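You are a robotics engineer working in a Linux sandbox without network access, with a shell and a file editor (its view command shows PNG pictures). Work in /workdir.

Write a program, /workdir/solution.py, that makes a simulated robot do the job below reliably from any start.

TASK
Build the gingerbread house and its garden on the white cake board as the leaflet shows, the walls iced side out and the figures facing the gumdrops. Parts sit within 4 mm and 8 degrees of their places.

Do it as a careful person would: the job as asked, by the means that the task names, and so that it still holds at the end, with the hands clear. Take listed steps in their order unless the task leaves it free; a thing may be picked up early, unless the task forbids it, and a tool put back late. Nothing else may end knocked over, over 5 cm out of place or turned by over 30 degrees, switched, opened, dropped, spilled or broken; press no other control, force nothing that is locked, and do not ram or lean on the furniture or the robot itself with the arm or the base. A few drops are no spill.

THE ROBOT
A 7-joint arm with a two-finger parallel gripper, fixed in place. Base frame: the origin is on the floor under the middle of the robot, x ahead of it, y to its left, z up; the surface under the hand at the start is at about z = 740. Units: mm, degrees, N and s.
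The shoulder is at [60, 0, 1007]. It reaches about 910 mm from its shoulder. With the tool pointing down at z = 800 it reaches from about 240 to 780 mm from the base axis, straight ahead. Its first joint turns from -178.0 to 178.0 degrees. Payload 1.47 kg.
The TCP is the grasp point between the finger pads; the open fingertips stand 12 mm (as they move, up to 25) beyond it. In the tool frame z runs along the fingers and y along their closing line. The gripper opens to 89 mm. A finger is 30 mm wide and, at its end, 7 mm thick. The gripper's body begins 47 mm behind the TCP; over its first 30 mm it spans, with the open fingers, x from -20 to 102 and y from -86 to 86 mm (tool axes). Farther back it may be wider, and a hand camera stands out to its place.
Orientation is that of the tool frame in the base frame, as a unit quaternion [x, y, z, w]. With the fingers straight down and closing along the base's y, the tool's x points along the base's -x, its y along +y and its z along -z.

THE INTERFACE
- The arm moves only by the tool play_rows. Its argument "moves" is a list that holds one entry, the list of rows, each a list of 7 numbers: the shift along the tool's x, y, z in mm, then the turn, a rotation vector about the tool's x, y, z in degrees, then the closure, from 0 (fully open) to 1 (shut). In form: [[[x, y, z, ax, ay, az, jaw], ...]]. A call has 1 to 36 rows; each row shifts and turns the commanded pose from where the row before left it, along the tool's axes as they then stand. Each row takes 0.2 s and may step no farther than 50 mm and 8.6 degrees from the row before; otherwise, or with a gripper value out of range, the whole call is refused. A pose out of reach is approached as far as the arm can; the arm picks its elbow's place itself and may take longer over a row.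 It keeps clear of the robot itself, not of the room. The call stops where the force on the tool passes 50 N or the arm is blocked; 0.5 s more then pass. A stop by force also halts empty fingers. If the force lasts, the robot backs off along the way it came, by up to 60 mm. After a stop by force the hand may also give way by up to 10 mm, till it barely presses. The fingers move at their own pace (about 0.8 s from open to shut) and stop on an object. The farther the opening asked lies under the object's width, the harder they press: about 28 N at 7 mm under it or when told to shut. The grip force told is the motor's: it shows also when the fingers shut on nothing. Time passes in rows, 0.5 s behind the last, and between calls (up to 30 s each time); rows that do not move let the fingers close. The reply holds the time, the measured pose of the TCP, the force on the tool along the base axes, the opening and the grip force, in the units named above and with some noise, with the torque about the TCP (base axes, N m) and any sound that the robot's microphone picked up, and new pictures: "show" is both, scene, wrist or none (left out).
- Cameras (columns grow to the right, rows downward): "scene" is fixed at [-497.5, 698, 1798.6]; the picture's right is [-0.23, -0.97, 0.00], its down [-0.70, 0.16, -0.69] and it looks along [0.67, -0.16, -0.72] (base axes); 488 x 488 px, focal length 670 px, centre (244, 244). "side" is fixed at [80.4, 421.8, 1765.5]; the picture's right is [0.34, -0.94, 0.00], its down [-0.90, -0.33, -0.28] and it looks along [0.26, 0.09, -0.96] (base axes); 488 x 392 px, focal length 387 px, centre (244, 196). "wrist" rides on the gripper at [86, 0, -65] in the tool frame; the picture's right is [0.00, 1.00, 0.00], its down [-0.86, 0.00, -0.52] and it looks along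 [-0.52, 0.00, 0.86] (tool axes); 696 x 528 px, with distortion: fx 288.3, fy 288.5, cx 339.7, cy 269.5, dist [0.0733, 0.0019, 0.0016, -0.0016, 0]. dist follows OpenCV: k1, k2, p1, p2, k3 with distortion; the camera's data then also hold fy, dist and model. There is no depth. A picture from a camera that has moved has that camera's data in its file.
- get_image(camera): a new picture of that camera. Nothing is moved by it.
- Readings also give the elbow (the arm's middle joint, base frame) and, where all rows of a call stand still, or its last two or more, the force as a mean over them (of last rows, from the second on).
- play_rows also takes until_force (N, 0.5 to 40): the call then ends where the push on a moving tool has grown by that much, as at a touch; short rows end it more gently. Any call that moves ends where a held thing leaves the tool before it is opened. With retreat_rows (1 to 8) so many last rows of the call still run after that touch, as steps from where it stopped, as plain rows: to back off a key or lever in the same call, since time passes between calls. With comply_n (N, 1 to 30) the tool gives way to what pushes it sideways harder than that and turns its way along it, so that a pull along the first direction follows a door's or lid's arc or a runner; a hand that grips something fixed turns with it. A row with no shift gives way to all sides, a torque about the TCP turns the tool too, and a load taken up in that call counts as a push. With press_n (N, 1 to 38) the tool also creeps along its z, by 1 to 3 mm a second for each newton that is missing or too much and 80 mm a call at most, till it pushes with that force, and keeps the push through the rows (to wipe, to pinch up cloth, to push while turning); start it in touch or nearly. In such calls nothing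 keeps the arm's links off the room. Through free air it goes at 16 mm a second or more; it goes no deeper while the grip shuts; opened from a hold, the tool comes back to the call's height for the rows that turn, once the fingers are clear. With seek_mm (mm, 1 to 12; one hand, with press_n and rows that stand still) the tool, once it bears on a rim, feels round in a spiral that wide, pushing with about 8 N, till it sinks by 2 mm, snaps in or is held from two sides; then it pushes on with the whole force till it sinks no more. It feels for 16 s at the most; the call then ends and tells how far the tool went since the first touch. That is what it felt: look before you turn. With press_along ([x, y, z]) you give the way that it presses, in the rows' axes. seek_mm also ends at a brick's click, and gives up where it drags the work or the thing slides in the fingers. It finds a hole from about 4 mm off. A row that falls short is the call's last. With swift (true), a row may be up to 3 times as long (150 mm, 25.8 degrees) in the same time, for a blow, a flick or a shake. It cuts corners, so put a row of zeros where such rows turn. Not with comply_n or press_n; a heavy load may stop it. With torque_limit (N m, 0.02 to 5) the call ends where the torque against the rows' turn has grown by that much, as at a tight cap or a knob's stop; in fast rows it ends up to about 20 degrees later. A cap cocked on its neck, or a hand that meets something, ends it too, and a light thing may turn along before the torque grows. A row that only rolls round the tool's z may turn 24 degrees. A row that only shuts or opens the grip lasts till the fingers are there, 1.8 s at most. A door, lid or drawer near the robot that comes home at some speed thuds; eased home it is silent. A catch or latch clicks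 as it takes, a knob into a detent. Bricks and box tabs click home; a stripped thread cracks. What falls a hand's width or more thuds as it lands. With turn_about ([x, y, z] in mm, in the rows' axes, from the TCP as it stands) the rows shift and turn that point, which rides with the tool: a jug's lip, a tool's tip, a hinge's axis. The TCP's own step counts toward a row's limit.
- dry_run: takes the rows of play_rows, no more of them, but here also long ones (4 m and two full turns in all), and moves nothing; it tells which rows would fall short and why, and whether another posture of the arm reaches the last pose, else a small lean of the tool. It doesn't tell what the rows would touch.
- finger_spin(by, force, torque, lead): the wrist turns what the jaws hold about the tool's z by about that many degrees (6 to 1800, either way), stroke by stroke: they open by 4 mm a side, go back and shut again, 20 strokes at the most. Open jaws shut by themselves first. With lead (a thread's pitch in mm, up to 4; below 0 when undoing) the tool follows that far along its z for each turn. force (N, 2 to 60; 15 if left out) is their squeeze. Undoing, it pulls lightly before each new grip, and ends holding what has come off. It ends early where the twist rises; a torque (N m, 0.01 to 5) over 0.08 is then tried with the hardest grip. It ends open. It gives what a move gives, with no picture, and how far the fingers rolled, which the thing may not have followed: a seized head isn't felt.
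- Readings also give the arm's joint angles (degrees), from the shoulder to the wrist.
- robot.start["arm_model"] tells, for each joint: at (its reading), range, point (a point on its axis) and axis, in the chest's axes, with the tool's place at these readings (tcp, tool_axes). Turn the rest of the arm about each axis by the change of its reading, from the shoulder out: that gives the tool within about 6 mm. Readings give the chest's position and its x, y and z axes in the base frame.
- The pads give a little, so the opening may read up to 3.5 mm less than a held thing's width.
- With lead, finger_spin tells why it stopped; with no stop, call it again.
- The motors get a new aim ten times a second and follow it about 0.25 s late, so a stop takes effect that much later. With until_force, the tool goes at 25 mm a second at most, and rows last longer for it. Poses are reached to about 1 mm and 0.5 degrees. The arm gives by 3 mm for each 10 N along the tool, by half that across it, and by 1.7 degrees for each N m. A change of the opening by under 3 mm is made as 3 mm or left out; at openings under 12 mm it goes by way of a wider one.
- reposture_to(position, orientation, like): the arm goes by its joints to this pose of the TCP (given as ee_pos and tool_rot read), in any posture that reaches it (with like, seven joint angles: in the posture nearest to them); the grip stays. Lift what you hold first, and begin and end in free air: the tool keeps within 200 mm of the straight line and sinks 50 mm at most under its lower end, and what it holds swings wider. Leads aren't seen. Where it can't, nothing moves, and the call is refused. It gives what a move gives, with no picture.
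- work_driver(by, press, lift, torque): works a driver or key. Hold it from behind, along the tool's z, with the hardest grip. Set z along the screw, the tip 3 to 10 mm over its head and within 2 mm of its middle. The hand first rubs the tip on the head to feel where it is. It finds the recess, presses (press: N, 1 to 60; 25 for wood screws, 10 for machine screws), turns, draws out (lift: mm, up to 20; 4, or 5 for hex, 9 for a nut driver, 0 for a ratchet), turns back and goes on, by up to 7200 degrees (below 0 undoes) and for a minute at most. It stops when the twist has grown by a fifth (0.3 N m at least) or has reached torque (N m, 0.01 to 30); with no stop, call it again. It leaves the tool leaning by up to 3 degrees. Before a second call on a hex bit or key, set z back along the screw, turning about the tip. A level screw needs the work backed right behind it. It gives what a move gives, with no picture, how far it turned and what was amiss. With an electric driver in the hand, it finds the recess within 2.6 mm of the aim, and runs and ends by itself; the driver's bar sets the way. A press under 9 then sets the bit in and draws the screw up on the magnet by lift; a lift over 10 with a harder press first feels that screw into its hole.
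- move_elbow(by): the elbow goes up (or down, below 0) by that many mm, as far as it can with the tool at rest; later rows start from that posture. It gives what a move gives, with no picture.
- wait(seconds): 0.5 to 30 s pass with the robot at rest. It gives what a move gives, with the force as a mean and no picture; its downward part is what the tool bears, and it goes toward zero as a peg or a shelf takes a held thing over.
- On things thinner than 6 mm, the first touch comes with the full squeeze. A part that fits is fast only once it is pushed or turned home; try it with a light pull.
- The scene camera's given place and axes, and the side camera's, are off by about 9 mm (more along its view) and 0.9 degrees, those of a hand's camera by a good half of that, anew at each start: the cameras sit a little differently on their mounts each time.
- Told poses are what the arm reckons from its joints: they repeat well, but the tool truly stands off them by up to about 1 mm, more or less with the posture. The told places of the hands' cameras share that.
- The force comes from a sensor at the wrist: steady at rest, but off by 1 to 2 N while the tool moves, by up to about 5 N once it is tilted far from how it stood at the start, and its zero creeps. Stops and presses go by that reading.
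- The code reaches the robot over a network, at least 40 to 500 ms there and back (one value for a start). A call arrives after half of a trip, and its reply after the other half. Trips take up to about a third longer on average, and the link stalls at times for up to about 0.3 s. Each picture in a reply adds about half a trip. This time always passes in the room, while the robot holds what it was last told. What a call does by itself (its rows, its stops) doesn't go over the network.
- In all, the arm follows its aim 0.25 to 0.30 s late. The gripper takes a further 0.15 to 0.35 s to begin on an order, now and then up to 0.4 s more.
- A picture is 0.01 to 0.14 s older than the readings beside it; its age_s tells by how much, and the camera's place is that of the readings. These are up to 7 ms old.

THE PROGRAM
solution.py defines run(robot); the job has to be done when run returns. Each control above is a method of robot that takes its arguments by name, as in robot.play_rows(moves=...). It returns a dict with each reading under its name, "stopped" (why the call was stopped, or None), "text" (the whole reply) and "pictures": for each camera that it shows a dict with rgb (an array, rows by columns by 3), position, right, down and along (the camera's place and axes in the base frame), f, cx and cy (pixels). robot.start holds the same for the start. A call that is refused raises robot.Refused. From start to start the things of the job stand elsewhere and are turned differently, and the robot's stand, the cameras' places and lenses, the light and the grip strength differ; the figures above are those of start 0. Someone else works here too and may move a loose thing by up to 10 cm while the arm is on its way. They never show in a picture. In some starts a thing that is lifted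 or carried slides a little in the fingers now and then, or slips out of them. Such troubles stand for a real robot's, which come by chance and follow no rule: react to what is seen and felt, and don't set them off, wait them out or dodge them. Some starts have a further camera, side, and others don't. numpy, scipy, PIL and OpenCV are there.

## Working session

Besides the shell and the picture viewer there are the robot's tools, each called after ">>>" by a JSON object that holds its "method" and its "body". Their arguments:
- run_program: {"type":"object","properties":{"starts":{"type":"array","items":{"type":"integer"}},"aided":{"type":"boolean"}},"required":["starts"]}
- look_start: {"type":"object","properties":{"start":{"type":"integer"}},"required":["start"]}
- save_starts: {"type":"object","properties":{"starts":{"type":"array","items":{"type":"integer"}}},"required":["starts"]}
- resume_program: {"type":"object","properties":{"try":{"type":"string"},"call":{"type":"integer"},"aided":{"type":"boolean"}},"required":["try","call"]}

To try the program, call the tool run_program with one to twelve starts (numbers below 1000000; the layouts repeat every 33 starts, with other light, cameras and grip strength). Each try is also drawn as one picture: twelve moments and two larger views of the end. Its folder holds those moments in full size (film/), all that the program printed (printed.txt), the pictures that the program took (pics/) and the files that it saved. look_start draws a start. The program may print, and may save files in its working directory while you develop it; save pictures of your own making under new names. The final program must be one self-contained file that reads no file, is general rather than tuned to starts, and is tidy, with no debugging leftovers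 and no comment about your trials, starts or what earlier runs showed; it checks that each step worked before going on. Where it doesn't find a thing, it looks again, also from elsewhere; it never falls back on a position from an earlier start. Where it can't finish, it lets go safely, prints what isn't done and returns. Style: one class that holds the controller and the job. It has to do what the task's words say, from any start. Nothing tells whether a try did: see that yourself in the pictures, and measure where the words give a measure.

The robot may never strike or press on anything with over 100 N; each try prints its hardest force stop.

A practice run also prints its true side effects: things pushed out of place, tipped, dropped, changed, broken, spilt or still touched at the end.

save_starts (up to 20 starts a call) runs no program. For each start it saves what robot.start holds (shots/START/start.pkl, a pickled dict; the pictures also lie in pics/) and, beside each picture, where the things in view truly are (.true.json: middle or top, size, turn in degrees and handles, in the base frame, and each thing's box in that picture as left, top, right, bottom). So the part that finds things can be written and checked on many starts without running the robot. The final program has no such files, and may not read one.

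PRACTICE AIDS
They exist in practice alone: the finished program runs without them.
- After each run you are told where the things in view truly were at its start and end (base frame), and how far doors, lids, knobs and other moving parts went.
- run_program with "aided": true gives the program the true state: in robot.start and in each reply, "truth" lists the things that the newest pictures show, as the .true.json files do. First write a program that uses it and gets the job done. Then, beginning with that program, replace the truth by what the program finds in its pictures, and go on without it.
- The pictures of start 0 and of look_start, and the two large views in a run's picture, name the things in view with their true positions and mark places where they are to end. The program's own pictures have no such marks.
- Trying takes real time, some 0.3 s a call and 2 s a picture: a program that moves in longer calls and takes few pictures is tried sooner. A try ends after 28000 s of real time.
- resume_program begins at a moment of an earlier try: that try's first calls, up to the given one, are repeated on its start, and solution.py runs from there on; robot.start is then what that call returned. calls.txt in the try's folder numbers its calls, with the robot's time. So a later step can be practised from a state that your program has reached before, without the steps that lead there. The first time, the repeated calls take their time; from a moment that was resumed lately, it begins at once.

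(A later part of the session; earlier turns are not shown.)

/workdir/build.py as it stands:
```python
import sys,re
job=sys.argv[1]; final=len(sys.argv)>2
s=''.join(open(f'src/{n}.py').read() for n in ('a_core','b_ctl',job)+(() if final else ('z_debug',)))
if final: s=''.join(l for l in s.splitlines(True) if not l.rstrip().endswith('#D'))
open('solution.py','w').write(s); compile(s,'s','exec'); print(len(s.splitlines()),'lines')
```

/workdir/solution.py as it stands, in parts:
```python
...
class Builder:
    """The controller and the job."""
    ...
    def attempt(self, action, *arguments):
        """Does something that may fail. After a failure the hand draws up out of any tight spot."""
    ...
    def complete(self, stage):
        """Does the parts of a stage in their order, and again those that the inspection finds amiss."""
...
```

>>> {"method": "run_program", "body": {"starts": [96,97,98,99,100,101,102,103,104,105,107,108]}}

```text
start 96: the program ran to its end; ended at 1079 s after 470 calls; force stops 0; side effects: none; picture: runs/034_start96/film.png
truly, at the start (base frame, mm): slotted cake board middle [399.0, 428.0, 748.0], turned -50.0 degrees; back gable middle [235.0, 747.0, 804.0], turned -45.0 degrees; door gable middle [186.0, 698.0, 804.0], turned -45.0 degrees; gingerbread wall middle [121.0, 664.0, 779.0], turned -45.0 degrees; gingerbread wall middle [211.0, 573.0, 779.0], turned -45.0 degrees; gingerbread tree middle [330.0, 653.0, 786.0], turned -45.0 degrees; gingerbread tree middle [281.0, 603.0, 786.0], turned -45.0 degrees; gingerbread man middle [156.0, 537.0, 779.0], turned -45.0 degrees; gingerbread snowman middle [85.0, 608.0, 780.0], turned -45.0 degrees; roof slab middle [668.0, 347.0, 767.0], turned -46.0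 degrees; roof slab middle [603.0, 285.0, 767.0], turned -46.0 degrees; long candy stick middle [550.0, 235.0, 768.0], turned 44.0 degrees; short candy stick middle [771.0, 258.0, 775.0], turned 134.0 degrees; short candy stick middle [736.0, 225.0, 775.0], turned 134.0 degrees; short candy stick middle [701.0, 192.0, 775.0], turned 134.0 degrees; short candy stick middle [666.0, 159.0, 775.0], turned 134.0 degrees
truly, at the end (base frame, mm): slotted cake board middle [399.0, 428.0, 748.0], turned -50.0 degrees; back gable middle [469.0, 486.0, 804.0], turned 130.0 degrees; door gable middle [392.0, 422.0, 804.0], turned -50.0 degrees; gingerbread wall middle [464.0, 415.0, 779.0], turned 40.0 degrees; gingerbread wall middle [397.0, 493.0, 779.0], turned -140.0 degrees; gingerbread tree middle [485.0, 366.0, 786.0], turned -50.0 degrees; gingerbread tree middle [353.0, 523.0, 786.0], turned -50.0 degrees; gingerbread man middle [302.0, 466.0, 779.0], turned -50.0 degrees; gingerbread snowman middle [420.0, 326.0, 780.0], turned -50.0 degrees; roof slab middle [457.0, 424.0, 844.0], turned 40.0 degrees; roof slab middle [405.0, 485.0, 844.0], turned -140.0 degrees; long candy stick middle [430.0, 454.0, 869.0], turned -50.0 degrees; short candy stick middle [382.0, 367.0, 776.0], turned 85.0 degrees; short candy stick middle [336.0, 423.0, 776.0], turned -176.0 degrees; short candy stick middle [537.0, 400.0, 776.0], turned 85.0 degrees; short candy stick middle [395.0, 569.0, 776.0], turned 100.0 degrees
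The house and its garden are built.

start 97: the program ran to its end; ended at 916 s after 412 calls; force stops 0; side effects: none; picture: runs/034_start97/film.png
truly, at the start (base frame, mm): slotted cake board middle [314.0, 350.0, 748.0], turned -48.0 degrees; back gable middle [165.0, 677.0, 804.0], turned -45.0 degrees; door gable middle [115.0, 627.0, 804.0], turned -45.0 degrees; gingerbread wall middle [50.0, 593.0, 779.0], turned -45.0 degrees; gingerbread wall middle [141.0, 503.0, 779.0], turned -45.0 degrees; gingerbread tree middle [260.0, 582.0, 786.0], turned -45.0 degrees; gingerbread tree middle [210.0, 532.0, 786.0], turned -45.0 degrees; gingerbread man middle [85.0, 467.0, 779.0], turned -45.0 degrees; gingerbread snowman middle [14.0, 537.0, 780.0], turned -45.0 degrees; roof slab middle [571.0, 243.0, 767.0], turned -50.0 degrees; roof slab middle [502.0, 185.0, 767.0], turned -50.0 degrees; long candy stick middle [447.0, 138.0, 768.0], turned 40.0 degrees; short candy stick middle [668.0, 148.0, 775.0], turned 130.0 degrees; short candy stick middle [631.0, 118.0, 775.0], turned 130.0 degrees; short candy stick middle [595.0, 87.0, 775.0], turned 130.0 degrees; short candy stick middle [558.0, 56.0, 775.0], turned 130.0 degrees
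truly, at the end (base frame, mm): slotted cake board middle [314.0, 350.0, 748.0], turned -48.0 degrees; back gable middle [381.0, 410.0, 804.0], turned 132.0 degrees; door gable middle [306.0, 343.0, 804.0], turned -48.0 degrees; gingerbread wall middle [378.0, 339.0, 779.0], turned 42.0 degrees; gingerbread wall middle [309.0, 414.0, 779.0], turned -138.0 degrees; gingerbread tree middle [401.0, 290.0, 786.0], turned -48.0 degrees; gingerbread tree middle [264.0, 443.0, 786.0], turned -48.0 degrees; gingerbread man middle [216.0, 384.0, 779.0], turned -48.0 degrees; gingerbread snowman middle [337.0, 248.0, 780.0], turned -48.0 degrees; roof slab middle [316.0, 406.0, 844.0], turned -138.0 degrees; roof slab middle [369.0, 346.0, 844.0], turned 42.0 degrees; long candy stick middle [343.0, 376.0, 869.0], turned -48.0 degrees; short candy stick middle [299.0, 289.0, 776.0], turned 87.0 degrees; short candy stick middle [251.0, 343.0, 776.0], turned 132.0 degrees; short candy stick middle [453.0, 327.0, 776.0], turned 177.0 degrees; short candy stick middle [307.0, 490.0, 776.0], turned 72.0 degrees
The house and its garden are built.

start 98: the program ran to its end; ended at 1273 s after 461 calls; force stops 0; side effects: none; picture: runs/034_start98/film.png
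truly, at the start (base frame, mm): slotted cake board middle [439.0, 398.0, 748.0], turned -44.0 degrees; back gable middle [271.0, 712.0, 804.0], turned -45.0 degrees; door gable middle [221.0, 663.0, 804.0], turned -45.0 degrees; gingerbread wall middle [156.0, 629.0, 779.0], turned -45.0 degrees; gingerbread wall middle [247.0, 538.0, 779.0], turned -45.0 degrees; gingerbread tree middle [366.0, 617.0, 786.0], turned -45.0 degrees; gingerbread tree middle [316.0, 568.0, 786.0], turned -45.0 degrees; gingerbread man middle [191.0, 502.0, 779.0], turned -45.0 degrees; gingerbread snowman middle [120.0, 573.0, 780.0], turned -45.0 degrees; roof slab middle [722.0, 255.0, 767.0], turned 131.0 degrees; roof slab middle [618.0, 201.0, 767.0], turned -42.0 degrees; long candy stick middle [569.0, 147.0, 768.0], turned 48.0 degrees; short candy stick middle [787.0, 186.0, 775.0], turned 138.0 degrees; short candy stick middle [755.0, 151.0, 775.0], turned 138.0 degrees; short candy stick middle [722.0, 115.0, 775.0], turned 138.0 degrees; short candy stick middle [690.0, 80.0, 775.0], turned 138.0 degrees
truly, at the end (base frame, mm): slotted cake board middle [439.0, 398.0, 748.0], turned -44.0 degrees; back gable middle [501.0, 463.0, 804.0], turned 137.0 degrees; door gable middle [431.0, 391.0, 804.0], turned -44.0 degrees; gingerbread wall middle [504.0, 392.0, 779.0], turned 47.0 degrees; gingerbread wall middle [429.0, 463.0, 779.0], turned -134.0 degrees; gingerbread tree middle [530.0, 346.0, 786.0], turned -44.0 degrees; gingerbread tree middle [382.0, 487.0, 786.0], turned -44.0 degrees; gingerbread man middle [338.0, 425.0, 779.0], turned -44.0 degrees; gingerbread snowman middle [471.0, 299.0, 780.0], turned -44.0 degrees; roof slab middle [496.0, 400.0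, 844.0], turned 46.0 degrees; roof slab middle [437.0, 455.0, 844.0], turned -134.0 degrees; long candy stick middle [467.0, 428.0, 869.0], turned -44.0 degrees; short candy stick middle [429.0, 336.0, 776.0], turned 167.0 degrees; short candy stick middle [377.0, 385.0, 776.0], turned 136.0 degrees; short candy stick middle [580.0, 386.0, 776.0], turned 164.0 degrees; short candy stick middle [420.0, 538.0, 776.0], turned 91.0 degrees
The house and its garden are built.

start 99: the program ran to its end; ended at 1081 s after 486 calls; force stops 0; side effects: none; picture: runs/034_start99/film.png
truly, at the start (base frame, mm): slotted cake board middle [375.0, 488.0, 748.0], turned -45.0 degrees; back gable middle [200.0, 783.0, 804.0], turned -45.0 degrees; door gable middle [151.0, 733.0, 804.0], turned -45.0 degrees; gingerbread wall middle [86.0, 699.0, 779.0], turned -45.0 degrees; gingerbread wall middle [176.0, 609.0, 779.0], turned -45.0 degrees; gingerbread tree middle [295.0, 688.0, 786.0], turned -45.0 degrees; gingerbread tree middle [245.0, 639.0, 786.0], turned -45.0 degrees; gingerbread man middle [120.0, 573.0, 779.0], turned -45.0 degrees; gingerbread snowman middle [50.0, 643.0, 780.0], turned -45.0 degrees; roof slab middle [544.0, 437.0, 767.0], turned 138.0 degrees; roof slab middle [539.0, 298.0, 767.0], turned -45.0 degrees; long candy stick middle [487.0, 247.0, 768.0], turned 45.0 degrees; short candy stick middle [707.0, 276.0, 775.0], turned 135.0 degrees; short candy stick middle [673.0, 242.0, 775.0], turned 135.0 degrees; short candy stick middle [639.0, 208.0, 775.0], turned 135.0 degrees; short candy stick middle [605.0, 174.0, 775.0], turned 135.0 degrees
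truly, at the end (base frame, mm): slotted cake board middle [375.0, 488.0, 748.0], turned -45.0 degrees; back gable middle [439.0, 552.0, 804.0], turned 135.0 degrees; door gable middle [368.0, 480.0, 804.0], turned -45.0 degrees; gingerbread wall middle [439.0, 479.0, 779.0], turned 45.0 degrees; gingerbread wall middle [367.0, 553.0, 779.0], turned -135.0 degrees; gingerbread tree middle [465.0, 433.0, 786.0], turned -45.0 degrees; gingerbread tree middle [320.0, 578.0, 786.0], turned -45.0 degrees; gingerbread man middle [274.0, 517.0, 779.0], turned -45.0 degrees; gingerbread snowman middle [404.0, 388.0, 780.0], turned -45.0 degrees; roof slab middle [375.0, 544.0, 844.0], turned -135.0 degrees; roof slab middle [432.0, 488.0, 844.0], turned 45.0 degrees; long candy stick middle [404.0, 516.0, 869.0], turned -45.0 degrees; short candy stick middle [364.0, 426.0, 776.0], turned 105.0 degrees; short candy stick middle [313.0, 476.0, 776.0], turned 120.0 degrees; short candy stick middle [515.0, 472.0, 776.0], turned -180.0 degrees; short candy stick middle [359.0, 629.0, 776.0], turned -120.0 degrees
The house and its garden are built.

start 100: the program ran to its end; ended at 1082 s after 466 calls; force stops 0; side effects: none; picture: runs/034_start100/film.png
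truly, at the start (base frame, mm): slotted cake board middle [460.0, -70.0, 748.0], turned -90.0 degrees; back gable middle [545.0, 262.0, 804.0], turned -90.0 degrees; door gable middle [475.0, 262.0, 804.0], turned -90.0 degrees; gingerbread wall middle [405.0, 284.0, 779.0], turned -90.0 degrees; gingerbread wall middle [405.0, 156.0, 779.0], turned -90.0 degrees; gingerbread tree middle [545.0, 128.0, 786.0], turned -90.0 degrees; gingerbread tree middle [475.0, 128.0, 786.0], turned -90.0 degrees; gingerbread man middle [340.0, 170.0, 779.0], turned -90.0 degrees; gingerbread snowman middle [340.0, 270.0, 780.0], turned -90.0 degrees; roof slab middle [530.0, -346.0, 767.0], turned -94.0 degrees; roof slab middle [440.0, -340.0, 767.0], turned -94.0 degrees; long candy stick middle [367.0, -336.0, 768.0], turned -4.0 degrees; short candy stick middle [535.0, -482.0, 775.0], turned 86.0 degrees; short candy stick middle [487.0, -479.0, 775.0], turned 86.0 degrees; short candy stick middle [439.0, -476.0, 775.0], turned 86.0 degrees; short candy stick middle [391.0, -473.0, 775.0], turned 86.0 degrees
truly, at the end (base frame, mm): slotted cake board middle [460.0, -70.0, 748.0], turned -90.0 degrees; back gable middle [550.0, -70.0, 804.0], turned 90.0 degrees; door gable middle [450.0, -70.0, 804.0], turned -90.0 degrees; gingerbread wall middle [500.0, -121.0, 779.0], turned 0.0 degrees; gingerbread wall middle [500.0, -18.0, 779.0], turned 180.0 degrees; gingerbread tree middle [485.0, -172.0, 786.0], turned -90.0 degrees; gingerbread tree middle [485.0, 33.0, 786.0], turned -90.0 degrees; gingerbread man middle [410.0, 22.0, 779.0], turned -90.0 degrees; gingerbread snowman middle [410.0, -161.0, 780.0], turned -90.0 degrees; roof slab middle [501.0, -110.0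, 844.0], turned 0.0 degrees; roof slab middle [500.0, -30.0, 844.0], turned -180.0 degrees; long candy stick middle [500.0, -70.0, 869.0], turned 90.0 degrees; short candy stick middle [408.0, -105.0, 776.0], turned 45.0 degrees; short candy stick middle [407.0, -33.0, 776.0], turned 90.0 degrees; short candy stick middle [548.0, -180.0, 776.0], turned 120.0 degrees; short candy stick middle [548.0, 41.0, 776.0], turned 120.0 degrees
The house and its garden are built.

start 101: the program ran to its end; ended at 1168 s after 504 calls; force stops 0; side effects: none; picture: runs/034_start101/film.png
truly, at the start (base frame, mm): slotted cake board middle [484.0, 79.0, 748.0], turned -90.0 degrees; back gable middle [595.0, 412.0, 804.0], turned -90.0 degrees; door gable middle [525.0, 412.0, 804.0], turned -90.0 degrees; gingerbread wall middle [455.0, 434.0, 779.0], turned -90.0 degrees; gingerbread wall middle [455.0, 306.0, 779.0], turned -90.0 degrees; gingerbread tree middle [595.0, 278.0, 786.0], turned -90.0 degrees; gingerbread tree middle [525.0, 278.0, 786.0], turned -90.0 degrees; gingerbread man middle [390.0, 320.0, 779.0], turned -90.0 degrees; gingerbread snowman middle [390.0, 420.0, 780.0], turned -90.0 degrees; roof slab middle [618.0, -205.0, 767.0], turned -94.0 degrees; roof slab middle [529.0, -199.0, 767.0], turned -94.0 degrees; long candy stick middle [456.0, -194.0, 768.0], turned -4.0 degrees; short candy stick middle [622.0, -341.0, 775.0], turned 86.0 degrees; short candy stick middle [574.0, -337.0, 775.0], turned 86.0 degrees; short candy stick middle [526.0, -334.0, 775.0], turned 86.0 degrees; short candy stick middle [478.0, -331.0, 775.0], turned 86.0 degrees
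truly, at the end (base frame, mm): slotted cake board middle [484.0, 79.0, 748.0], turned -90.0 degrees; back gable middle [574.0, 79.0, 804.0], turned 90.0 degrees; door gable middle [474.0, 79.0, 804.0], turned -90.0 degrees; gingerbread wall middle [524.0, 131.0, 779.0], turned -180.0 degrees; gingerbread tree middle [510.0, -23.0, 786.0], turned -90.0 degrees; gingerbread tree middle [509.0, 181.0, 786.0], turned -90.0 degrees; gingerbread man middle [434.0, 170.0, 779.0], turned -90.0 degrees; gingerbread snowman middle [435.0, -13.0, 780.0], turned -90.0 degrees; roof slab middle [525.0, 39.0, 844.0], turned 0.0 degrees; roof slab middle [524.0, 119.0, 844.0], turned 180.0 degrees; long candy stick middle [524.0, 79.0, 869.0], turned 90.0 degrees; short candy stick middle [433.0, 43.0, 776.0], turned 30.0 degrees; short candy stick middle [432.0, 114.0, 776.0], turned -180.0 degrees; short candy stick middle [573.0, -31.0, 776.0], turned 30.0 degrees; short candy stick middle [571.0, 189.0, 776.0], turned 61.0 degrees; red gumdrop middle [394.0, 179.0, 762.0], turned -109.0 degrees
The house and its garden are built.

start 102: the program ran to its end; ended at 1130 s after 452 calls; force stops 0; side effects: none; picture: runs/034_start102/film.png
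truly, at the start (base frame, mm): slotted cake board middle [364.0, 451.0, 748.0], turned -40.0 degrees; back gable middle [200.0, 783.0, 804.0], turned -45.0 degrees; door gable middle [151.0, 733.0, 804.0], turned -45.0 degrees; gingerbread wall middle [86.0, 699.0, 779.0], turned -45.0 degrees; gingerbread wall middle [176.0, 609.0, 779.0], turned -45.0 degrees; gingerbread tree middle [295.0, 688.0, 786.0], turned -45.0 degrees; gingerbread tree middle [245.0, 639.0, 786.0], turned -45.0 degrees; gingerbread man middle [120.0, 573.0, 779.0], turned -45.0 degrees; gingerbread snowman middle [50.0, 643.0, 780.0], turned -45.0 degrees; roof slab middle [630.0, 373.0, 767.0], turned -40.0 degrees; roof slab middle [572.0, 304.0, 767.0], turned -40.0 degrees; long candy stick middle [526.0, 248.0, 768.0], turned 50.0 degrees; short candy stick middle [742.0, 297.0, 775.0], turned 140.0 degrees; short candy stick middle [711.0, 260.0, 775.0], turned 140.0 degrees; short candy stick middle [680.0, 223.0, 775.0], turned 140.0 degrees; short candy stick middle [650.0, 186.0, 775.0], turned 140.0 degrees
truly, at the end (base frame, mm): slotted cake board middle [364.0, 451.0, 748.0], turned -40.0 degrees; back gable middle [422.0, 519.0, 804.0], turned 140.0 degrees; door gable middle [357.0, 443.0, 804.0], turned -40.0 degrees; gingerbread wall middle [429.0, 448.0, 779.0], turned 50.0 degrees; gingerbread wall middle [351.0, 514.0, 779.0], turned -130.0 degrees; gingerbread tree middle [458.0, 403.0, 786.0], turned -40.0 degrees; gingerbread tree middle [302.0, 536.0, 786.0], turned -40.0 degrees; gingerbread man middle [262.0, 472.0, 779.0], turned -40.0 degrees; gingerbread snowman middle [401.0, 353.0, 780.0], turned -40.0 degrees; roof slab middle [359.0, 507.0,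 844.0], turned -130.0 degrees; roof slab middle [420.0, 455.0, 844.0], turned 50.0 degrees; long candy stick middle [390.0, 481.0, 869.0], turned -40.0 degrees; short candy stick middle [357.0, 387.0, 776.0], turned 172.0 degrees; short candy stick middle [303.0, 435.0, 776.0], turned 155.0 degrees; short candy stick middle [504.0, 446.0, 776.0], turned 110.0 degrees; short candy stick middle [337.0, 590.0, 776.0], turned -160.0 degrees
The house and its garden are built.

start 103: the program ran to its end; ended at 4120 s after 2052 calls; force stops 0; side effects: none; picture: runs/034_start103/film.png
truly, at the start (base frame, mm): slotted cake board middle [410.0, 453.0, 748.0], turned -45.0 degrees; back gable middle [235.0, 747.0, 804.0], turned -45.0 degrees; door gable middle [186.0, 698.0, 804.0], turned -45.0 degrees; gingerbread wall middle [121.0, 664.0, 779.0], turned -45.0 degrees; gingerbread wall middle [211.0, 573.0, 779.0], turned -45.0 degrees; gingerbread tree middle [330.0, 653.0, 786.0], turned -45.0 degrees; gingerbread tree middle [281.0, 603.0, 786.0], turned -45.0 degrees; gingerbread man middle [156.0, 537.0, 779.0], turned -45.0 degrees; gingerbread snowman middle [85.0, 608.0, 780.0], turned -45.0 degrees; roof slab middle [624.0, 331.0, 767.0], turned -38.0 degrees; roof slab middle [569.0, 259.0, 767.0], turned -38.0 degrees; long candy stick middle [524.0, 201.0, 768.0], turned 52.0 degrees; short candy stick middle [739.0, 259.0, 775.0], turned 142.0 degrees; short candy stick middle [709.0, 221.0, 775.0], turned 142.0 degrees; short candy stick middle [680.0, 183.0, 775.0], turned 142.0 degrees; short candy stick middle [651.0, 144.0, 775.0], turned 142.0 degrees
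truly, at the end (base frame, mm): slotted cake board middle [410.0, 453.0, 748.0], turned -45.0 degrees; back gable middle [478.0, 520.0, 804.0], turned 135.0 degrees; door gable middle [403.0, 446.0, 804.0], turned -45.0 degrees; gingerbread wall middle [475.0, 445.0, 779.0], turned 45.0 degrees; gingerbread wall middle [404.0, 514.0, 779.0], turned -135.0 degrees; gingerbread tree middle [500.0, 398.0, 786.0], turned -45.0 degrees; gingerbread tree middle [355.0, 542.0, 786.0], turned -45.0 degrees; gingerbread man middle [310.0, 482.0, 779.0], turned -45.0 degrees; gingerbread snowman middle [439.0, 352.0, 780.0], turned -45.0 degrees; roof slab middle [470.0, 456.0, 844.0], turned 45.0 degrees; roof slab middle [410.0, 509.0, 844.0], turned -135.0 degrees; long candy stick middle [438.0, 481.0, 869.0], turned 134.0 degrees; short candy stick middle [399.0, 391.0, 776.0], turned 149.0 degrees; short candy stick middle [348.0, 442.0, 776.0], turned 120.0 degrees; short candy stick middle [550.0, 437.0, 776.0], turned 180.0 degrees; short candy stick middle [394.0, 593.0, 776.0], turned 104.0 degrees
Not done: back gable, right roof slab, red gumdrop, yellow gumdrop, green gumdrop, orange gumdrop, purple gumdrop. Last trouble: there is no clear way.

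start 104: the program ran to its end; ended at 989 s after 440 calls; force stops 0; side effects: none; picture: runs/034_start104/film.png
truly, at the start (base frame, mm): slotted cake board middle [375.0, 346.0, 748.0], turned -45.0 degrees; back gable middle [200.0, 641.0, 804.0], turned -45.0 degrees; door gable middle [151.0, 592.0, 804.0], turned -45.0 degrees; gingerbread wall middle [86.0, 558.0, 779.0], turned -45.0 degrees; gingerbread wall middle [176.0, 467.0, 779.0], turned -45.0 degrees; gingerbread tree middle [295.0, 547.0, 786.0], turned -45.0 degrees; gingerbread tree middle [245.0, 497.0, 786.0], turned -45.0 degrees; gingerbread man middle [120.0, 431.0, 779.0], turned -45.0 degrees; gingerbread snowman middle [50.0, 502.0, 780.0], turned -45.0 degrees; roof slab middle [617.0, 249.0, 767.0], turned -47.0 degrees; roof slab middle [551.0, 188.0, 767.0], turned -47.0 degrees; long candy stick middle [497.0, 138.0, 768.0], turned 43.0 degrees; short candy stick middle [718.0, 158.0, 775.0], turned 133.0 degrees; short candy stick middle [683.0, 126.0, 775.0], turned 133.0 degrees; short candy stick middle [648.0, 93.0, 775.0], turned 133.0 degrees; short candy stick middle [613.0, 61.0, 775.0], turned 133.0 degrees
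truly, at the end (base frame, mm): slotted cake board middle [375.0, 346.0, 748.0], turned -45.0 degrees; back gable middle [439.0, 410.0, 804.0], turned 135.0 degrees; door gable middle [367.0, 339.0, 804.0], turned -45.0 degrees; gingerbread wall middle [440.0, 339.0, 779.0], turned 45.0 degrees; gingerbread wall middle [367.0, 412.0, 779.0], turned -135.0 degrees; gingerbread tree middle [465.0, 292.0, 786.0], turned -45.0 degrees; gingerbread tree middle [320.0, 437.0, 786.0], turned -45.0 degrees; gingerbread man middle [275.0, 376.0, 779.0], turned -45.0 degrees; gingerbread snowman middle [404.0, 247.0, 780.0], turned -45.0 degrees; roof slab middle [375.0, 403.0, 844.0], turned -135.0 degrees; roof slab middle [432.0, 346.0, 844.0], turned 45.0 degrees; long candy stick middle [403.0, 374.0, 869.0], turned -45.0 degrees; short candy stick middle [364.0, 284.0, 776.0], turned 90.0 degrees; short candy stick middle [312.0, 335.0, 776.0], turned 150.0 degrees; short candy stick middle [515.0, 331.0, 776.0], turned 165.0 degrees; short candy stick middle [359.0, 487.0, 776.0], turned 90.0 degrees
The house and its garden are built.

start 105: the program ran to its end; ended at 1209 s after 535 calls; force stops 0; side effects: none; picture: runs/034_start105/film.png
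truly, at the start (base frame, mm): slotted cake board middle [460.0, 30.0, 748.0], turned -90.0 degrees; back gable middle [545.0, 362.0, 804.0], turned -90.0 degrees; door gable middle [475.0, 362.0, 804.0], turned -90.0 degrees; gingerbread wall middle [405.0, 384.0, 779.0], turned -90.0 degrees; gingerbread wall middle [405.0, 256.0, 779.0], turned -90.0 degrees; gingerbread tree middle [545.0, 228.0, 786.0], turned -90.0 degrees; gingerbread tree middle [475.0, 228.0, 786.0], turned -90.0 degrees; gingerbread man middle [340.0, 270.0, 779.0], turned -90.0 degrees; gingerbread snowman middle [340.0, 370.0, 780.0], turned -90.0 degrees; roof slab middle [532.0, -220.0, 767.0], turned -90.0 degrees; roof slab middle [442.0, -220.0, 767.0], turned -90.0 degrees; long candy stick middle [369.0, -220.0, 768.0], turned 0.0 degrees; short candy stick middle [545.0, -355.0, 775.0], turned 90.0 degrees; short candy stick middle [497.0, -355.0, 775.0], turned 90.0 degrees; short candy stick middle [449.0, -355.0, 775.0], turned 90.0 degrees; short candy stick middle [401.0, -355.0, 775.0], turned 90.0 degrees
truly, at the end (base frame, mm): slotted cake board middle [460.0, 30.0, 748.0], turned -90.0 degrees; back gable middle [550.0, 31.0, 804.0], turned 90.0 degrees; door gable middle [450.0, 31.0, 804.0], turned -90.0 degrees; gingerbread wall middle [500.0, -21.0, 779.0], turned 0.0 degrees; gingerbread wall middle [499.0, 82.0, 779.0], turned 180.0 degrees; gingerbread tree middle [485.0, -72.0, 786.0], turned -90.0 degrees; gingerbread tree middle [485.0, 133.0, 786.0], turned -90.0 degrees; gingerbread man middle [410.0, 122.0, 779.0], turned -90.0 degrees; gingerbread snowman middle [410.0, -62.0, 780.0], turned -90.0 degrees; roof slab middle [501.0, -9.0, 844.0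], turned 0.0 degrees; roof slab middle [500.0, 71.0, 844.0], turned -180.0 degrees; long candy stick middle [500.0, 31.0, 869.0], turned 90.0 degrees; short candy stick middle [408.0, -6.0, 776.0], turned 30.0 degrees; short candy stick middle [408.0, 67.0, 776.0], turned 60.0 degrees; short candy stick middle [548.0, -79.0, 776.0], turned 125.0 degrees; short candy stick middle [548.0, 140.0, 776.0], turned 63.0 degrees
The house and its garden are built.

start 107: the program ran to its end; ended at 1076 s after 459 calls; force stops 0; side effects: none; picture: runs/034_start107/film.png
truly, at the start (base frame, mm): slotted cake board middle [339.0, 453.0, 748.0], turned -45.0 degrees; back gable middle [165.0, 747.0, 804.0], turned -45.0 degrees; door gable middle [115.0, 698.0, 804.0], turned -45.0 degrees; gingerbread wall middle [50.0, 664.0, 779.0], turned -45.0 degrees; gingerbread wall middle [141.0, 573.0, 779.0], turned -45.0 degrees; gingerbread tree middle [260.0, 653.0, 786.0], turned -45.0 degrees; gingerbread tree middle [210.0, 603.0, 786.0], turned -45.0 degrees; gingerbread man middle [85.0, 537.0, 779.0], turned -45.0 degrees; gingerbread snowman middle [14.0, 608.0, 780.0], turned -45.0 degrees; roof slab middle [578.0, 328.0, 767.0], turned -44.0 degrees; roof slab middle [515.0, 264.0, 767.0], turned -44.0 degrees; long candy stick middle [464.0, 211.0, 768.0], turned 46.0 degrees; short candy stick middle [684.0, 243.0, 775.0], turned 136.0 degrees; short candy stick middle [650.0, 209.0, 775.0], turned 136.0 degrees; short candy stick middle [617.0, 175.0, 775.0], turned 136.0 degrees; short candy stick middle [583.0, 140.0, 775.0], turned 136.0 degrees
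truly, at the end (base frame, mm): slotted cake board middle [339.0, 453.0, 748.0], turned -45.0 degrees; back gable middle [402.0, 517.0, 804.0], turned 135.0 degrees; door gable middle [332.0, 446.0, 804.0], turned -45.0 degrees; gingerbread wall middle [404.0, 444.0, 779.0], turned 45.0 degrees; gingerbread wall middle [331.0, 517.0, 779.0], turned -135.0 degrees; gingerbread tree middle [429.0, 398.0, 786.0], turned -45.0 degrees; gingerbread tree middle [285.0, 543.0, 786.0], turned -45.0 degrees; gingerbread man middle [239.0, 481.0, 779.0], turned -45.0 degrees; gingerbread snowman middle [368.0, 352.0, 780.0], turned -45.0 degrees; roof slab middle [339.0, 509.0, 844.0], turned -135.0 degrees; roof slab middle [396.0, 454.0, 844.0], turned 45.0 degrees; long candy stick middle [368.0, 482.0, 869.0], turned -45.0 degrees; short candy stick middle [328.0, 391.0, 776.0], turned 90.0 degrees; short candy stick middle [277.0, 442.0, 776.0], turned 149.0 degrees; short candy stick middle [479.0, 438.0, 776.0], turned 165.0 degrees; short candy stick middle [324.0, 593.0, 776.0], turned 90.0 degrees
The house and its garden are built.

start 108: the program ran to its end; ended at 999 s after 424 calls; force stops 0; side effects: none; picture: runs/034_start108/film.png
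truly, at the start (base frame, mm): slotted cake board middle [375.0, 417.0, 748.0], turned -45.0 degrees; back gable middle [200.0, 712.0, 804.0], turned -45.0 degrees; door gable middle [151.0, 663.0, 804.0], turned -45.0 degrees; gingerbread wall middle [86.0, 629.0, 779.0], turned -45.0 degrees; gingerbread wall middle [176.0, 538.0, 779.0], turned -45.0 degrees; gingerbread tree middle [295.0, 617.0, 786.0], turned -45.0 degrees; gingerbread tree middle [245.0, 568.0, 786.0], turned -45.0 degrees; gingerbread man middle [120.0, 502.0, 779.0], turned -45.0 degrees; gingerbread snowman middle [50.0, 573.0, 780.0], turned -45.0 degrees; roof slab middle [598.0, 368.0, 765.0], turned 134.0 degrees; roof slab middle [539.0, 228.0, 767.0], turned -45.0 degrees; long candy stick middle [487.0, 176.0, 768.0], turned 45.0 degrees; short candy stick middle [707.0, 205.0, 775.0], turned 135.0 degrees; short candy stick middle [673.0, 171.0, 775.0], turned 135.0 degrees; short candy stick middle [639.0, 137.0, 775.0], turned 135.0 degrees; short candy stick middle [605.0, 103.0, 775.0], turned 135.0 degrees
truly, at the end (base frame, mm): slotted cake board middle [375.0, 417.0, 748.0], turned -45.0 degrees; back gable middle [439.0, 481.0, 804.0], turned 135.0 degrees; door gable middle [367.0, 410.0, 804.0], turned -45.0 degrees; gingerbread wall middle [439.0, 408.0, 779.0], turned 45.0 degrees; gingerbread wall middle [367.0, 481.0, 779.0], turned -135.0 degrees; gingerbread tree middle [465.0, 363.0, 786.0], turned -45.0 degrees; gingerbread tree middle [320.0, 507.0, 786.0], turned -45.0 degrees; gingerbread man middle [275.0, 447.0, 779.0], turned -45.0 degrees; gingerbread snowman middle [404.0, 317.0, 780.0], turned -45.0 degrees; roof slab middle [431.0, 417.0,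 844.0], turned 45.0 degrees; roof slab middle [375.0, 474.0, 844.0], turned -135.0 degrees; long candy stick middle [403.0, 445.0, 869.0], turned 135.0 degrees; short candy stick middle [364.0, 355.0, 776.0], turned 90.0 degrees; short candy stick middle [313.0, 405.0, 776.0], turned 120.0 degrees; short candy stick middle [515.0, 402.0, 776.0], turned -180.0 degrees; short candy stick middle [359.0, 557.0, 776.0], turned 103.0 degrees
The house and its garden are built.
```

View /workdir/runs/034_start103/film.png

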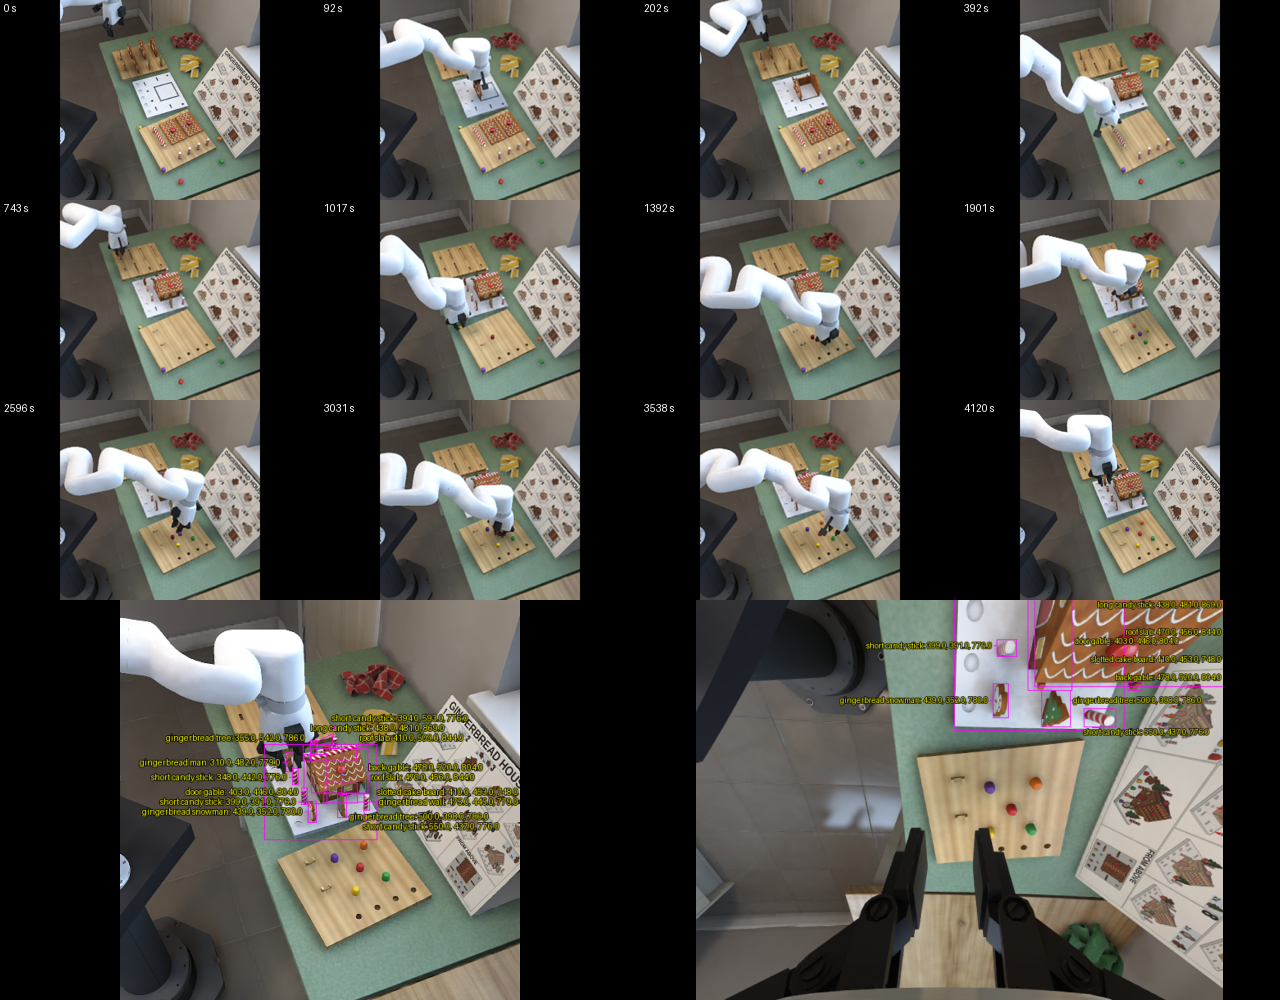

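```bash
cd /workdir; ls runs/034_start103; ls runs/034_start103/pics | wc -l; ls runs/034_start103/pics | head -8; cat runs/034_start103/pics/$(ls runs/034_start103/pics | grep json | sed -n 30p) | tr -d ' \n' | cut -c1-500; echo; grep -v play_rows runs/034_start103/calls.txt | head -30 | paste - - - | cut -c1-200
```

```text
calls.txt
film
film.png
pics
printed.txt
solution.py
1236
000_scene.json
000_scene.png
000_side.json
000_side.png
000_wrist.json
000_wrist.png
002_wrist.json
002_wrist.png
{"position":[494.4,537.6,990.9],"right":[0.3916,-0.9202,-0.0017],"down":[-0.788,-0.3362,0.5157],"along":[-0.4751,-0.2006,-0.8567],"f":288.3,"cx":339.7,"cy":269.5,"fy":288.5,"dist":[0.0733,0.0019,0.0016,-0.0016,0],"model":"radial","age_s":0.036}

15 47.8 s reposture_to	360 805.8 s move_elbow	573 1234.3 s move_elbow
581 1251.0 s move_elbow		
```

```bash
cd /workdir && python build.py c_job && cat >> solution.py <<'E'
def _build(b):
    b.attempt(b.survey)
    all(b.complete(stage) for stage in (b.parts[:4], b.parts[4:6]))
    print([p.name for p in b.parts[:6] if not p.done])
Builder.build=_build
E
```

```text
1782 lines
```

>>> {"method": "run_program", "body": {"starts": [103], "aided": true}}

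```text
start 103: the program ran to its end; ended at 399 s after 173 calls; force stops 0; side effects: none; picture: runs/035_start103/film.png
truly, at the start (base frame, mm): slotted cake board middle [410.0, 453.0, 748.0], turned -45.0 degrees; back gable middle [235.0, 747.0, 804.0], turned -45.0 degrees; door gable middle [186.0, 698.0, 804.0], turned -45.0 degrees; gingerbread wall middle [121.0, 664.0, 779.0], turned -45.0 degrees; gingerbread wall middle [211.0, 573.0, 779.0], turned -45.0 degrees; gingerbread tree middle [330.0, 653.0, 786.0], turned -45.0 degrees; gingerbread tree middle [281.0, 603.0, 786.0], turned -45.0 degrees; gingerbread man middle [156.0, 537.0, 779.0], turned -45.0 degrees; gingerbread snowman middle [85.0, 608.0, 780.0], turned -45.0 degrees; roof slab middle [624.0, 331.0, 767.0], turned -38.0 degrees; roof slab middle [569.0, 259.0, 767.0], turned -38.0 degrees; long candy stick middle [524.0, 201.0, 768.0], turned 52.0 degrees; short candy stick middle [739.0, 259.0, 775.0], turned 142.0 degrees; short candy stick middle [709.0, 221.0, 775.0], turned 142.0 degrees; short candy stick middle [680.0, 183.0, 775.0], turned 142.0 degrees; short candy stick middle [651.0, 144.0, 775.0], turned 142.0 degrees
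truly, at the end (base frame, mm): slotted cake board middle [410.0, 453.0, 748.0], turned -45.0 degrees; back gable middle [473.0, 516.0, 804.0], turned 136.0 degrees; door gable middle [402.0, 446.0, 804.0], turned -45.0 degrees; gingerbread wall middle [475.0, 446.0, 779.0], turned 45.0 degrees; gingerbread wall middle [401.0, 517.0, 779.0], turned -135.0 degrees; gingerbread tree middle [330.0, 653.0, 786.0], turned -45.0 degrees; gingerbread tree middle [281.0, 603.0, 786.0], turned -45.0 degrees; gingerbread man middle [156.0, 537.0, 779.0], turned -45.0 degrees; gingerbread snowman middle [85.0, 608.0, 780.0], turned -45.0 degrees; roof slab middle [467.0, 453.0, 844.0], turned 45.0 degrees; roof slab middle [410.0, 510.0, 844.0], turned -135.0 degrees; long candy stick middle [524.0, 201.0, 768.0], turned 52.0 degrees; short candy stick middle [739.0, 259.0, 775.0], turned 142.0 degrees; short candy stick middle [709.0, 221.0, 775.0], turned 142.0 degrees; short candy stick middle [680.0, 183.0, 775.0], turned 142.0 degrees; short candy stick middle [651.0, 144.0, 775.0], turned 142.0 degrees
[]
cpu 21 calls 172 shots 60
```

```bash
cd /workdir && grep -v -E "refresh|tight|spots|stand|grasp|lifted" runs/035_start103/log.txt | sed -n '12,200p' | cut -c1-140
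```

```text
[16 52s]   slab left roof slab [568.04 260.02 756.01] 142.51 0.32 0.92 -539.04
[16 52s] == door gable 0
[19 70s]   measure door gable [185.91 698.61 744.6 ] [ 0.11  0.11 -0.66] [ 0.01  0.11 -0.08] 0.85 (0.8634361185148732, 221)
[23 77s]   down [ 0.55 -0.23  0.5 ] None [0.5, 0.0, 0.1]
[25 79s]   grip 6.55 7.2 2.4
[27 82s]   grip 6.55 7.2 3.0
[28 83s]   place door gable board side 0.0 tilt 9.97 room 25.0 lean 0.0 746.01
[29 87s]     truth door gable [ 0.43  0.19 -1.04]
[36 96s]   peck [0. 0.] [-0.59 -0.48] 5.16 free [0.2, 0.3, -0.6]
[37 99s]   slid in True [1.03 0.17 3.1 ] [0.0, -0.5, -0.4]
[38 101s]   seated [ 0.4  -0.15 -0.6 ] None [0.5, -0.3, -0.6]
[41 112s]   CHECK door gable [-0.13  0.24 -1.21] [ 0.16  0.03 -0.3 ] 0.87
[41 112s] == back gable 0
[43 117s]   measure back gable [235.63 748.3  744.64] [-0.03  0.51 -0.41] [ 0.32  0.05 -0.06] 0.89 (0.8680684879135184, 198)
[47 124s]   down [ 0.05 -0.56 -0.35] None [-0.1, 0.6, -0.2]
[49 127s]   grip 6.55 7.2 2.7
[50 128s]   place back gable board side -0.0 tilt 29.98 room 25.0 lean 0.0 746.02
[51 136s]     truth back gable [-0.12 -0.56 -0.78]
[55 142s]   peck [0. 0.] [-0.7   0.08] 5.83 free [0.2, -0.9, -0.1]
[56 145s]   slid in False [-1.6   0.35  4.67] [0.1, -0.3, -0.3]
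[57 147s]   seated [-0.57 -0.52 -0.88] None [0.0, -0.8, -0.2]
[60 154s]   CHECK back gable [ 0.03  0.16 -1.57] [ 0.18 -0.04 -0.06] 0.88
[60 154s] == left wall 0
[62 162s]   measure left wall [210.35 573.77 744.84] [-0.12 -0.64 -0.91] [-0.66  0.01 -0.12] 0.82 (0.7693324342516643, 149)
[66 168s]   down [-0.21  0.27  0.01] None [0.2, -0.1, 0.1]
[68 170s]   grip 6.55 7.2 2.6
[69 172s]   place left wall board side 90.0 tilt 0.03 room 15.54 lean 0.0 746.3
[70 176s]     truth gingerbread wall [-0.94 -0.23 -1.56]
[78 192s]   peck [0. 0.] [ 0.25 -0.15] 4.69 free [0.0, -0.1, -0.1]
[79 194s]   seated [-0.05  0.57 -0.99] None [0.3, 0.2, 0.3]
[82 200s]   CHECK left wall [ 0.   -0.1  -1.04] [ 0.21 -0.22 -0.31] 0.9
[82 200s] == right wall 0
[85 214s]   measure right wall [119.7  664.21 744.61] [-0.52 -1.02 -0.68] [-0.86  0.1  -0.04] 0.8 (0.8032287146798971, 149)
[89 221s]   down [-0.09 -0.06  0.67] None [-0.1, -0.1, 0.1]
[91 223s]   grip 6.55 7.2 2.4
[93 226s]   grip 6.55 7.2 3.0
[94 227s]   place right wall board side 90.0 tilt 0.23 room 15.2 lean 0.0 745.93
[95 231s]     truth gingerbread wall [ 0.78 -0.01 -1.  ]
[105 249s]   peck [0. 0.] [-0.34 -0.13] 3.68 STOP [0.2, -0.4, -0.3]
[107 252s]   seated [ 0.06 -0.07 -0.38] None [0.3, -0.1, -0.1]
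[110 258s]   CHECK right wall [-0.   -0.   -0.39] [-0.08  0.35  0.52] 0.83
[110 258s] == inspect
[112 264s]   CHECK door gable [-0.58 -0.19 -0.28] [0.14 0.59 0.04] 0.73
[112 264s]   CHECK back gable [-0.18  0.05 -0.82] [-0.17 -0.    0.41] 0.79
[112 264s]   CHECK left wall [ 0.   -0.05 -0.77] [ 0.42 -0.1  -0.11] 0.93
[112 264s]   CHECK right wall [ 0.    0.08 -1.29] [-0.39 -0.2   0.2 ] 0.91
[112 264s] == right roof slab 0
[114 270s]   measure right roof slab [623.35 331.53 755.86] [0.38 0.02 0.23] [0.6  0.02 0.03] 0.88 (0.8522439469777583, 162)
[116 274s]   down [ 0.16 -0.34  0.08] None [0.1, -0.3, 0.1]
[118 277s]   grip 19.2 21.6 6.3
[119 278s]   place right roof slab board side 89.99 tilt 40.0 room 18.37 lean 40.0 835.13
[120 282s]     truth roof slab [ 0.25 -0.26 -0.44]
[120 282s]   hold 0.73 [ 0.25 -0.23  0.05] [ 0.07  0.22 -0.  ] loose 0.76 [ 0.45 -0.05 -0.34] [0.03 0.52 0.05] 7.0
[124 288s]   laid [-0.13 -0.72  0.43] STOP [-0.1, 0.7, -0.9]
[127 295s]   CHECK right roof slab [ 1.01 -0.02 -0.71] [ 0.23  0.17 -0.02] 0.94
[127 295s] == left roof slab 0
[129 299s]   measure left roof slab [568.43 259.87 755.77] [ 0.41  0.12 -0.24] [-0.29  0.11  0.12] 0.92 (0.9205105464387865, 174)
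[131 303s]   down [-0.23 -0.24 -0.51] None [0.3, -0.2, 0.4]
[133 305s]   grip 19.2 19.2 0.0
[135 308s]   grip 18.7 19.2 0.1
[137 310s]   grip 18.2 18.0 0.0
[139 313s] FIND left roof slab
[142 320s]   slab left roof slab [629.29 291.95 755.72] 140.72 0.42 0.93 -427.87
[142 320s] == left roof slab 1
[144 328s]   measure left roof slab [629.09 291.48 755.94] [ 0.14 -0.48  0.22] [ 0.93 -0.14  0.09] 0.86 (0.9394523950116668, 183)
[146 333s]   down [0.07 0.41 0.06] None [0.1, -0.1, 0.2]
[148 335s]   grip 19.2 21.6 5.8
[149 336s]   place left roof slab board side 0.0 tilt 39.94 room 18.85 lean 40.0 835.14
[150 338s]     truth roof slab [ -0.21   0.76 167.44]
[150 338s] LOST stopped in row 5: the held thing left the tool; the commanded pose is now the measured one ['stopped in row 5: the held thin
[150 338s] ERROR it slipped out of the fingers ['  File "solution.py", line 670, in route', '  File "solution.py", line 636, in move', '  Fi
[150 338s] == left roof slab 2
[150 338s] FIND left roof slab
[153 346s]   slab left roof slab [629.92 292.63 755.69] 140.38 0.28 0.92 -412.18
[155 353s]   measure left roof slab [630.2  292.1  755.87] [ 0.55 -0.23  0.18] [0.58 0.22 0.04] 0.89 (0.9686516292489192, 183)
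[157 358s]   down [-0.13  0.19  0.49] None [0.1, -0.3, 0.2]
[159 360s]   grip 19.2 22.0 6.3
[160 361s]   place left roof slab board side 0.0 tilt 40.22 room 18.85 lean 40.0 835.14
[161 367s]     truth roof slab [ 0.08 -0.27 -0.59]
[161 367s]   hold 0.83 [-0.49  0.   -0.39] [ 0.03 -0.34  0.05] loose 0.84 [-0.57 -0.03 -0.44] [ 0.02 -0.59  0.12] 6.6
[166 374s]   laid [-0.28 -0.35 -0.15] STOP [0.3, -0.6, -0.1]
[169 380s]   CHECK left roof slab [-1.05 -0.53 -0.06] [ 0.12 -0.08 -0.11] 0.73
[169 380s] == inspect
[172 399s]   CHECK door gable [-0.31  0.23 -0.13] [ 0.53 -0.18  0.38] 0.76
[172 399s]   CHECK back gable [ 0.21  0.4  -0.23] [-0.5  -0.05  0.54] 0.81
[172 399s]   CHECK right roof slab [ 1.19  0.26 -0.01] [-0.1  -0.07 -0.1 ] 0.74
[172 399s]   CHECK left roof slab [-0.98  0.26  0.09] [0.96 0.18 0.21] 0.84
```

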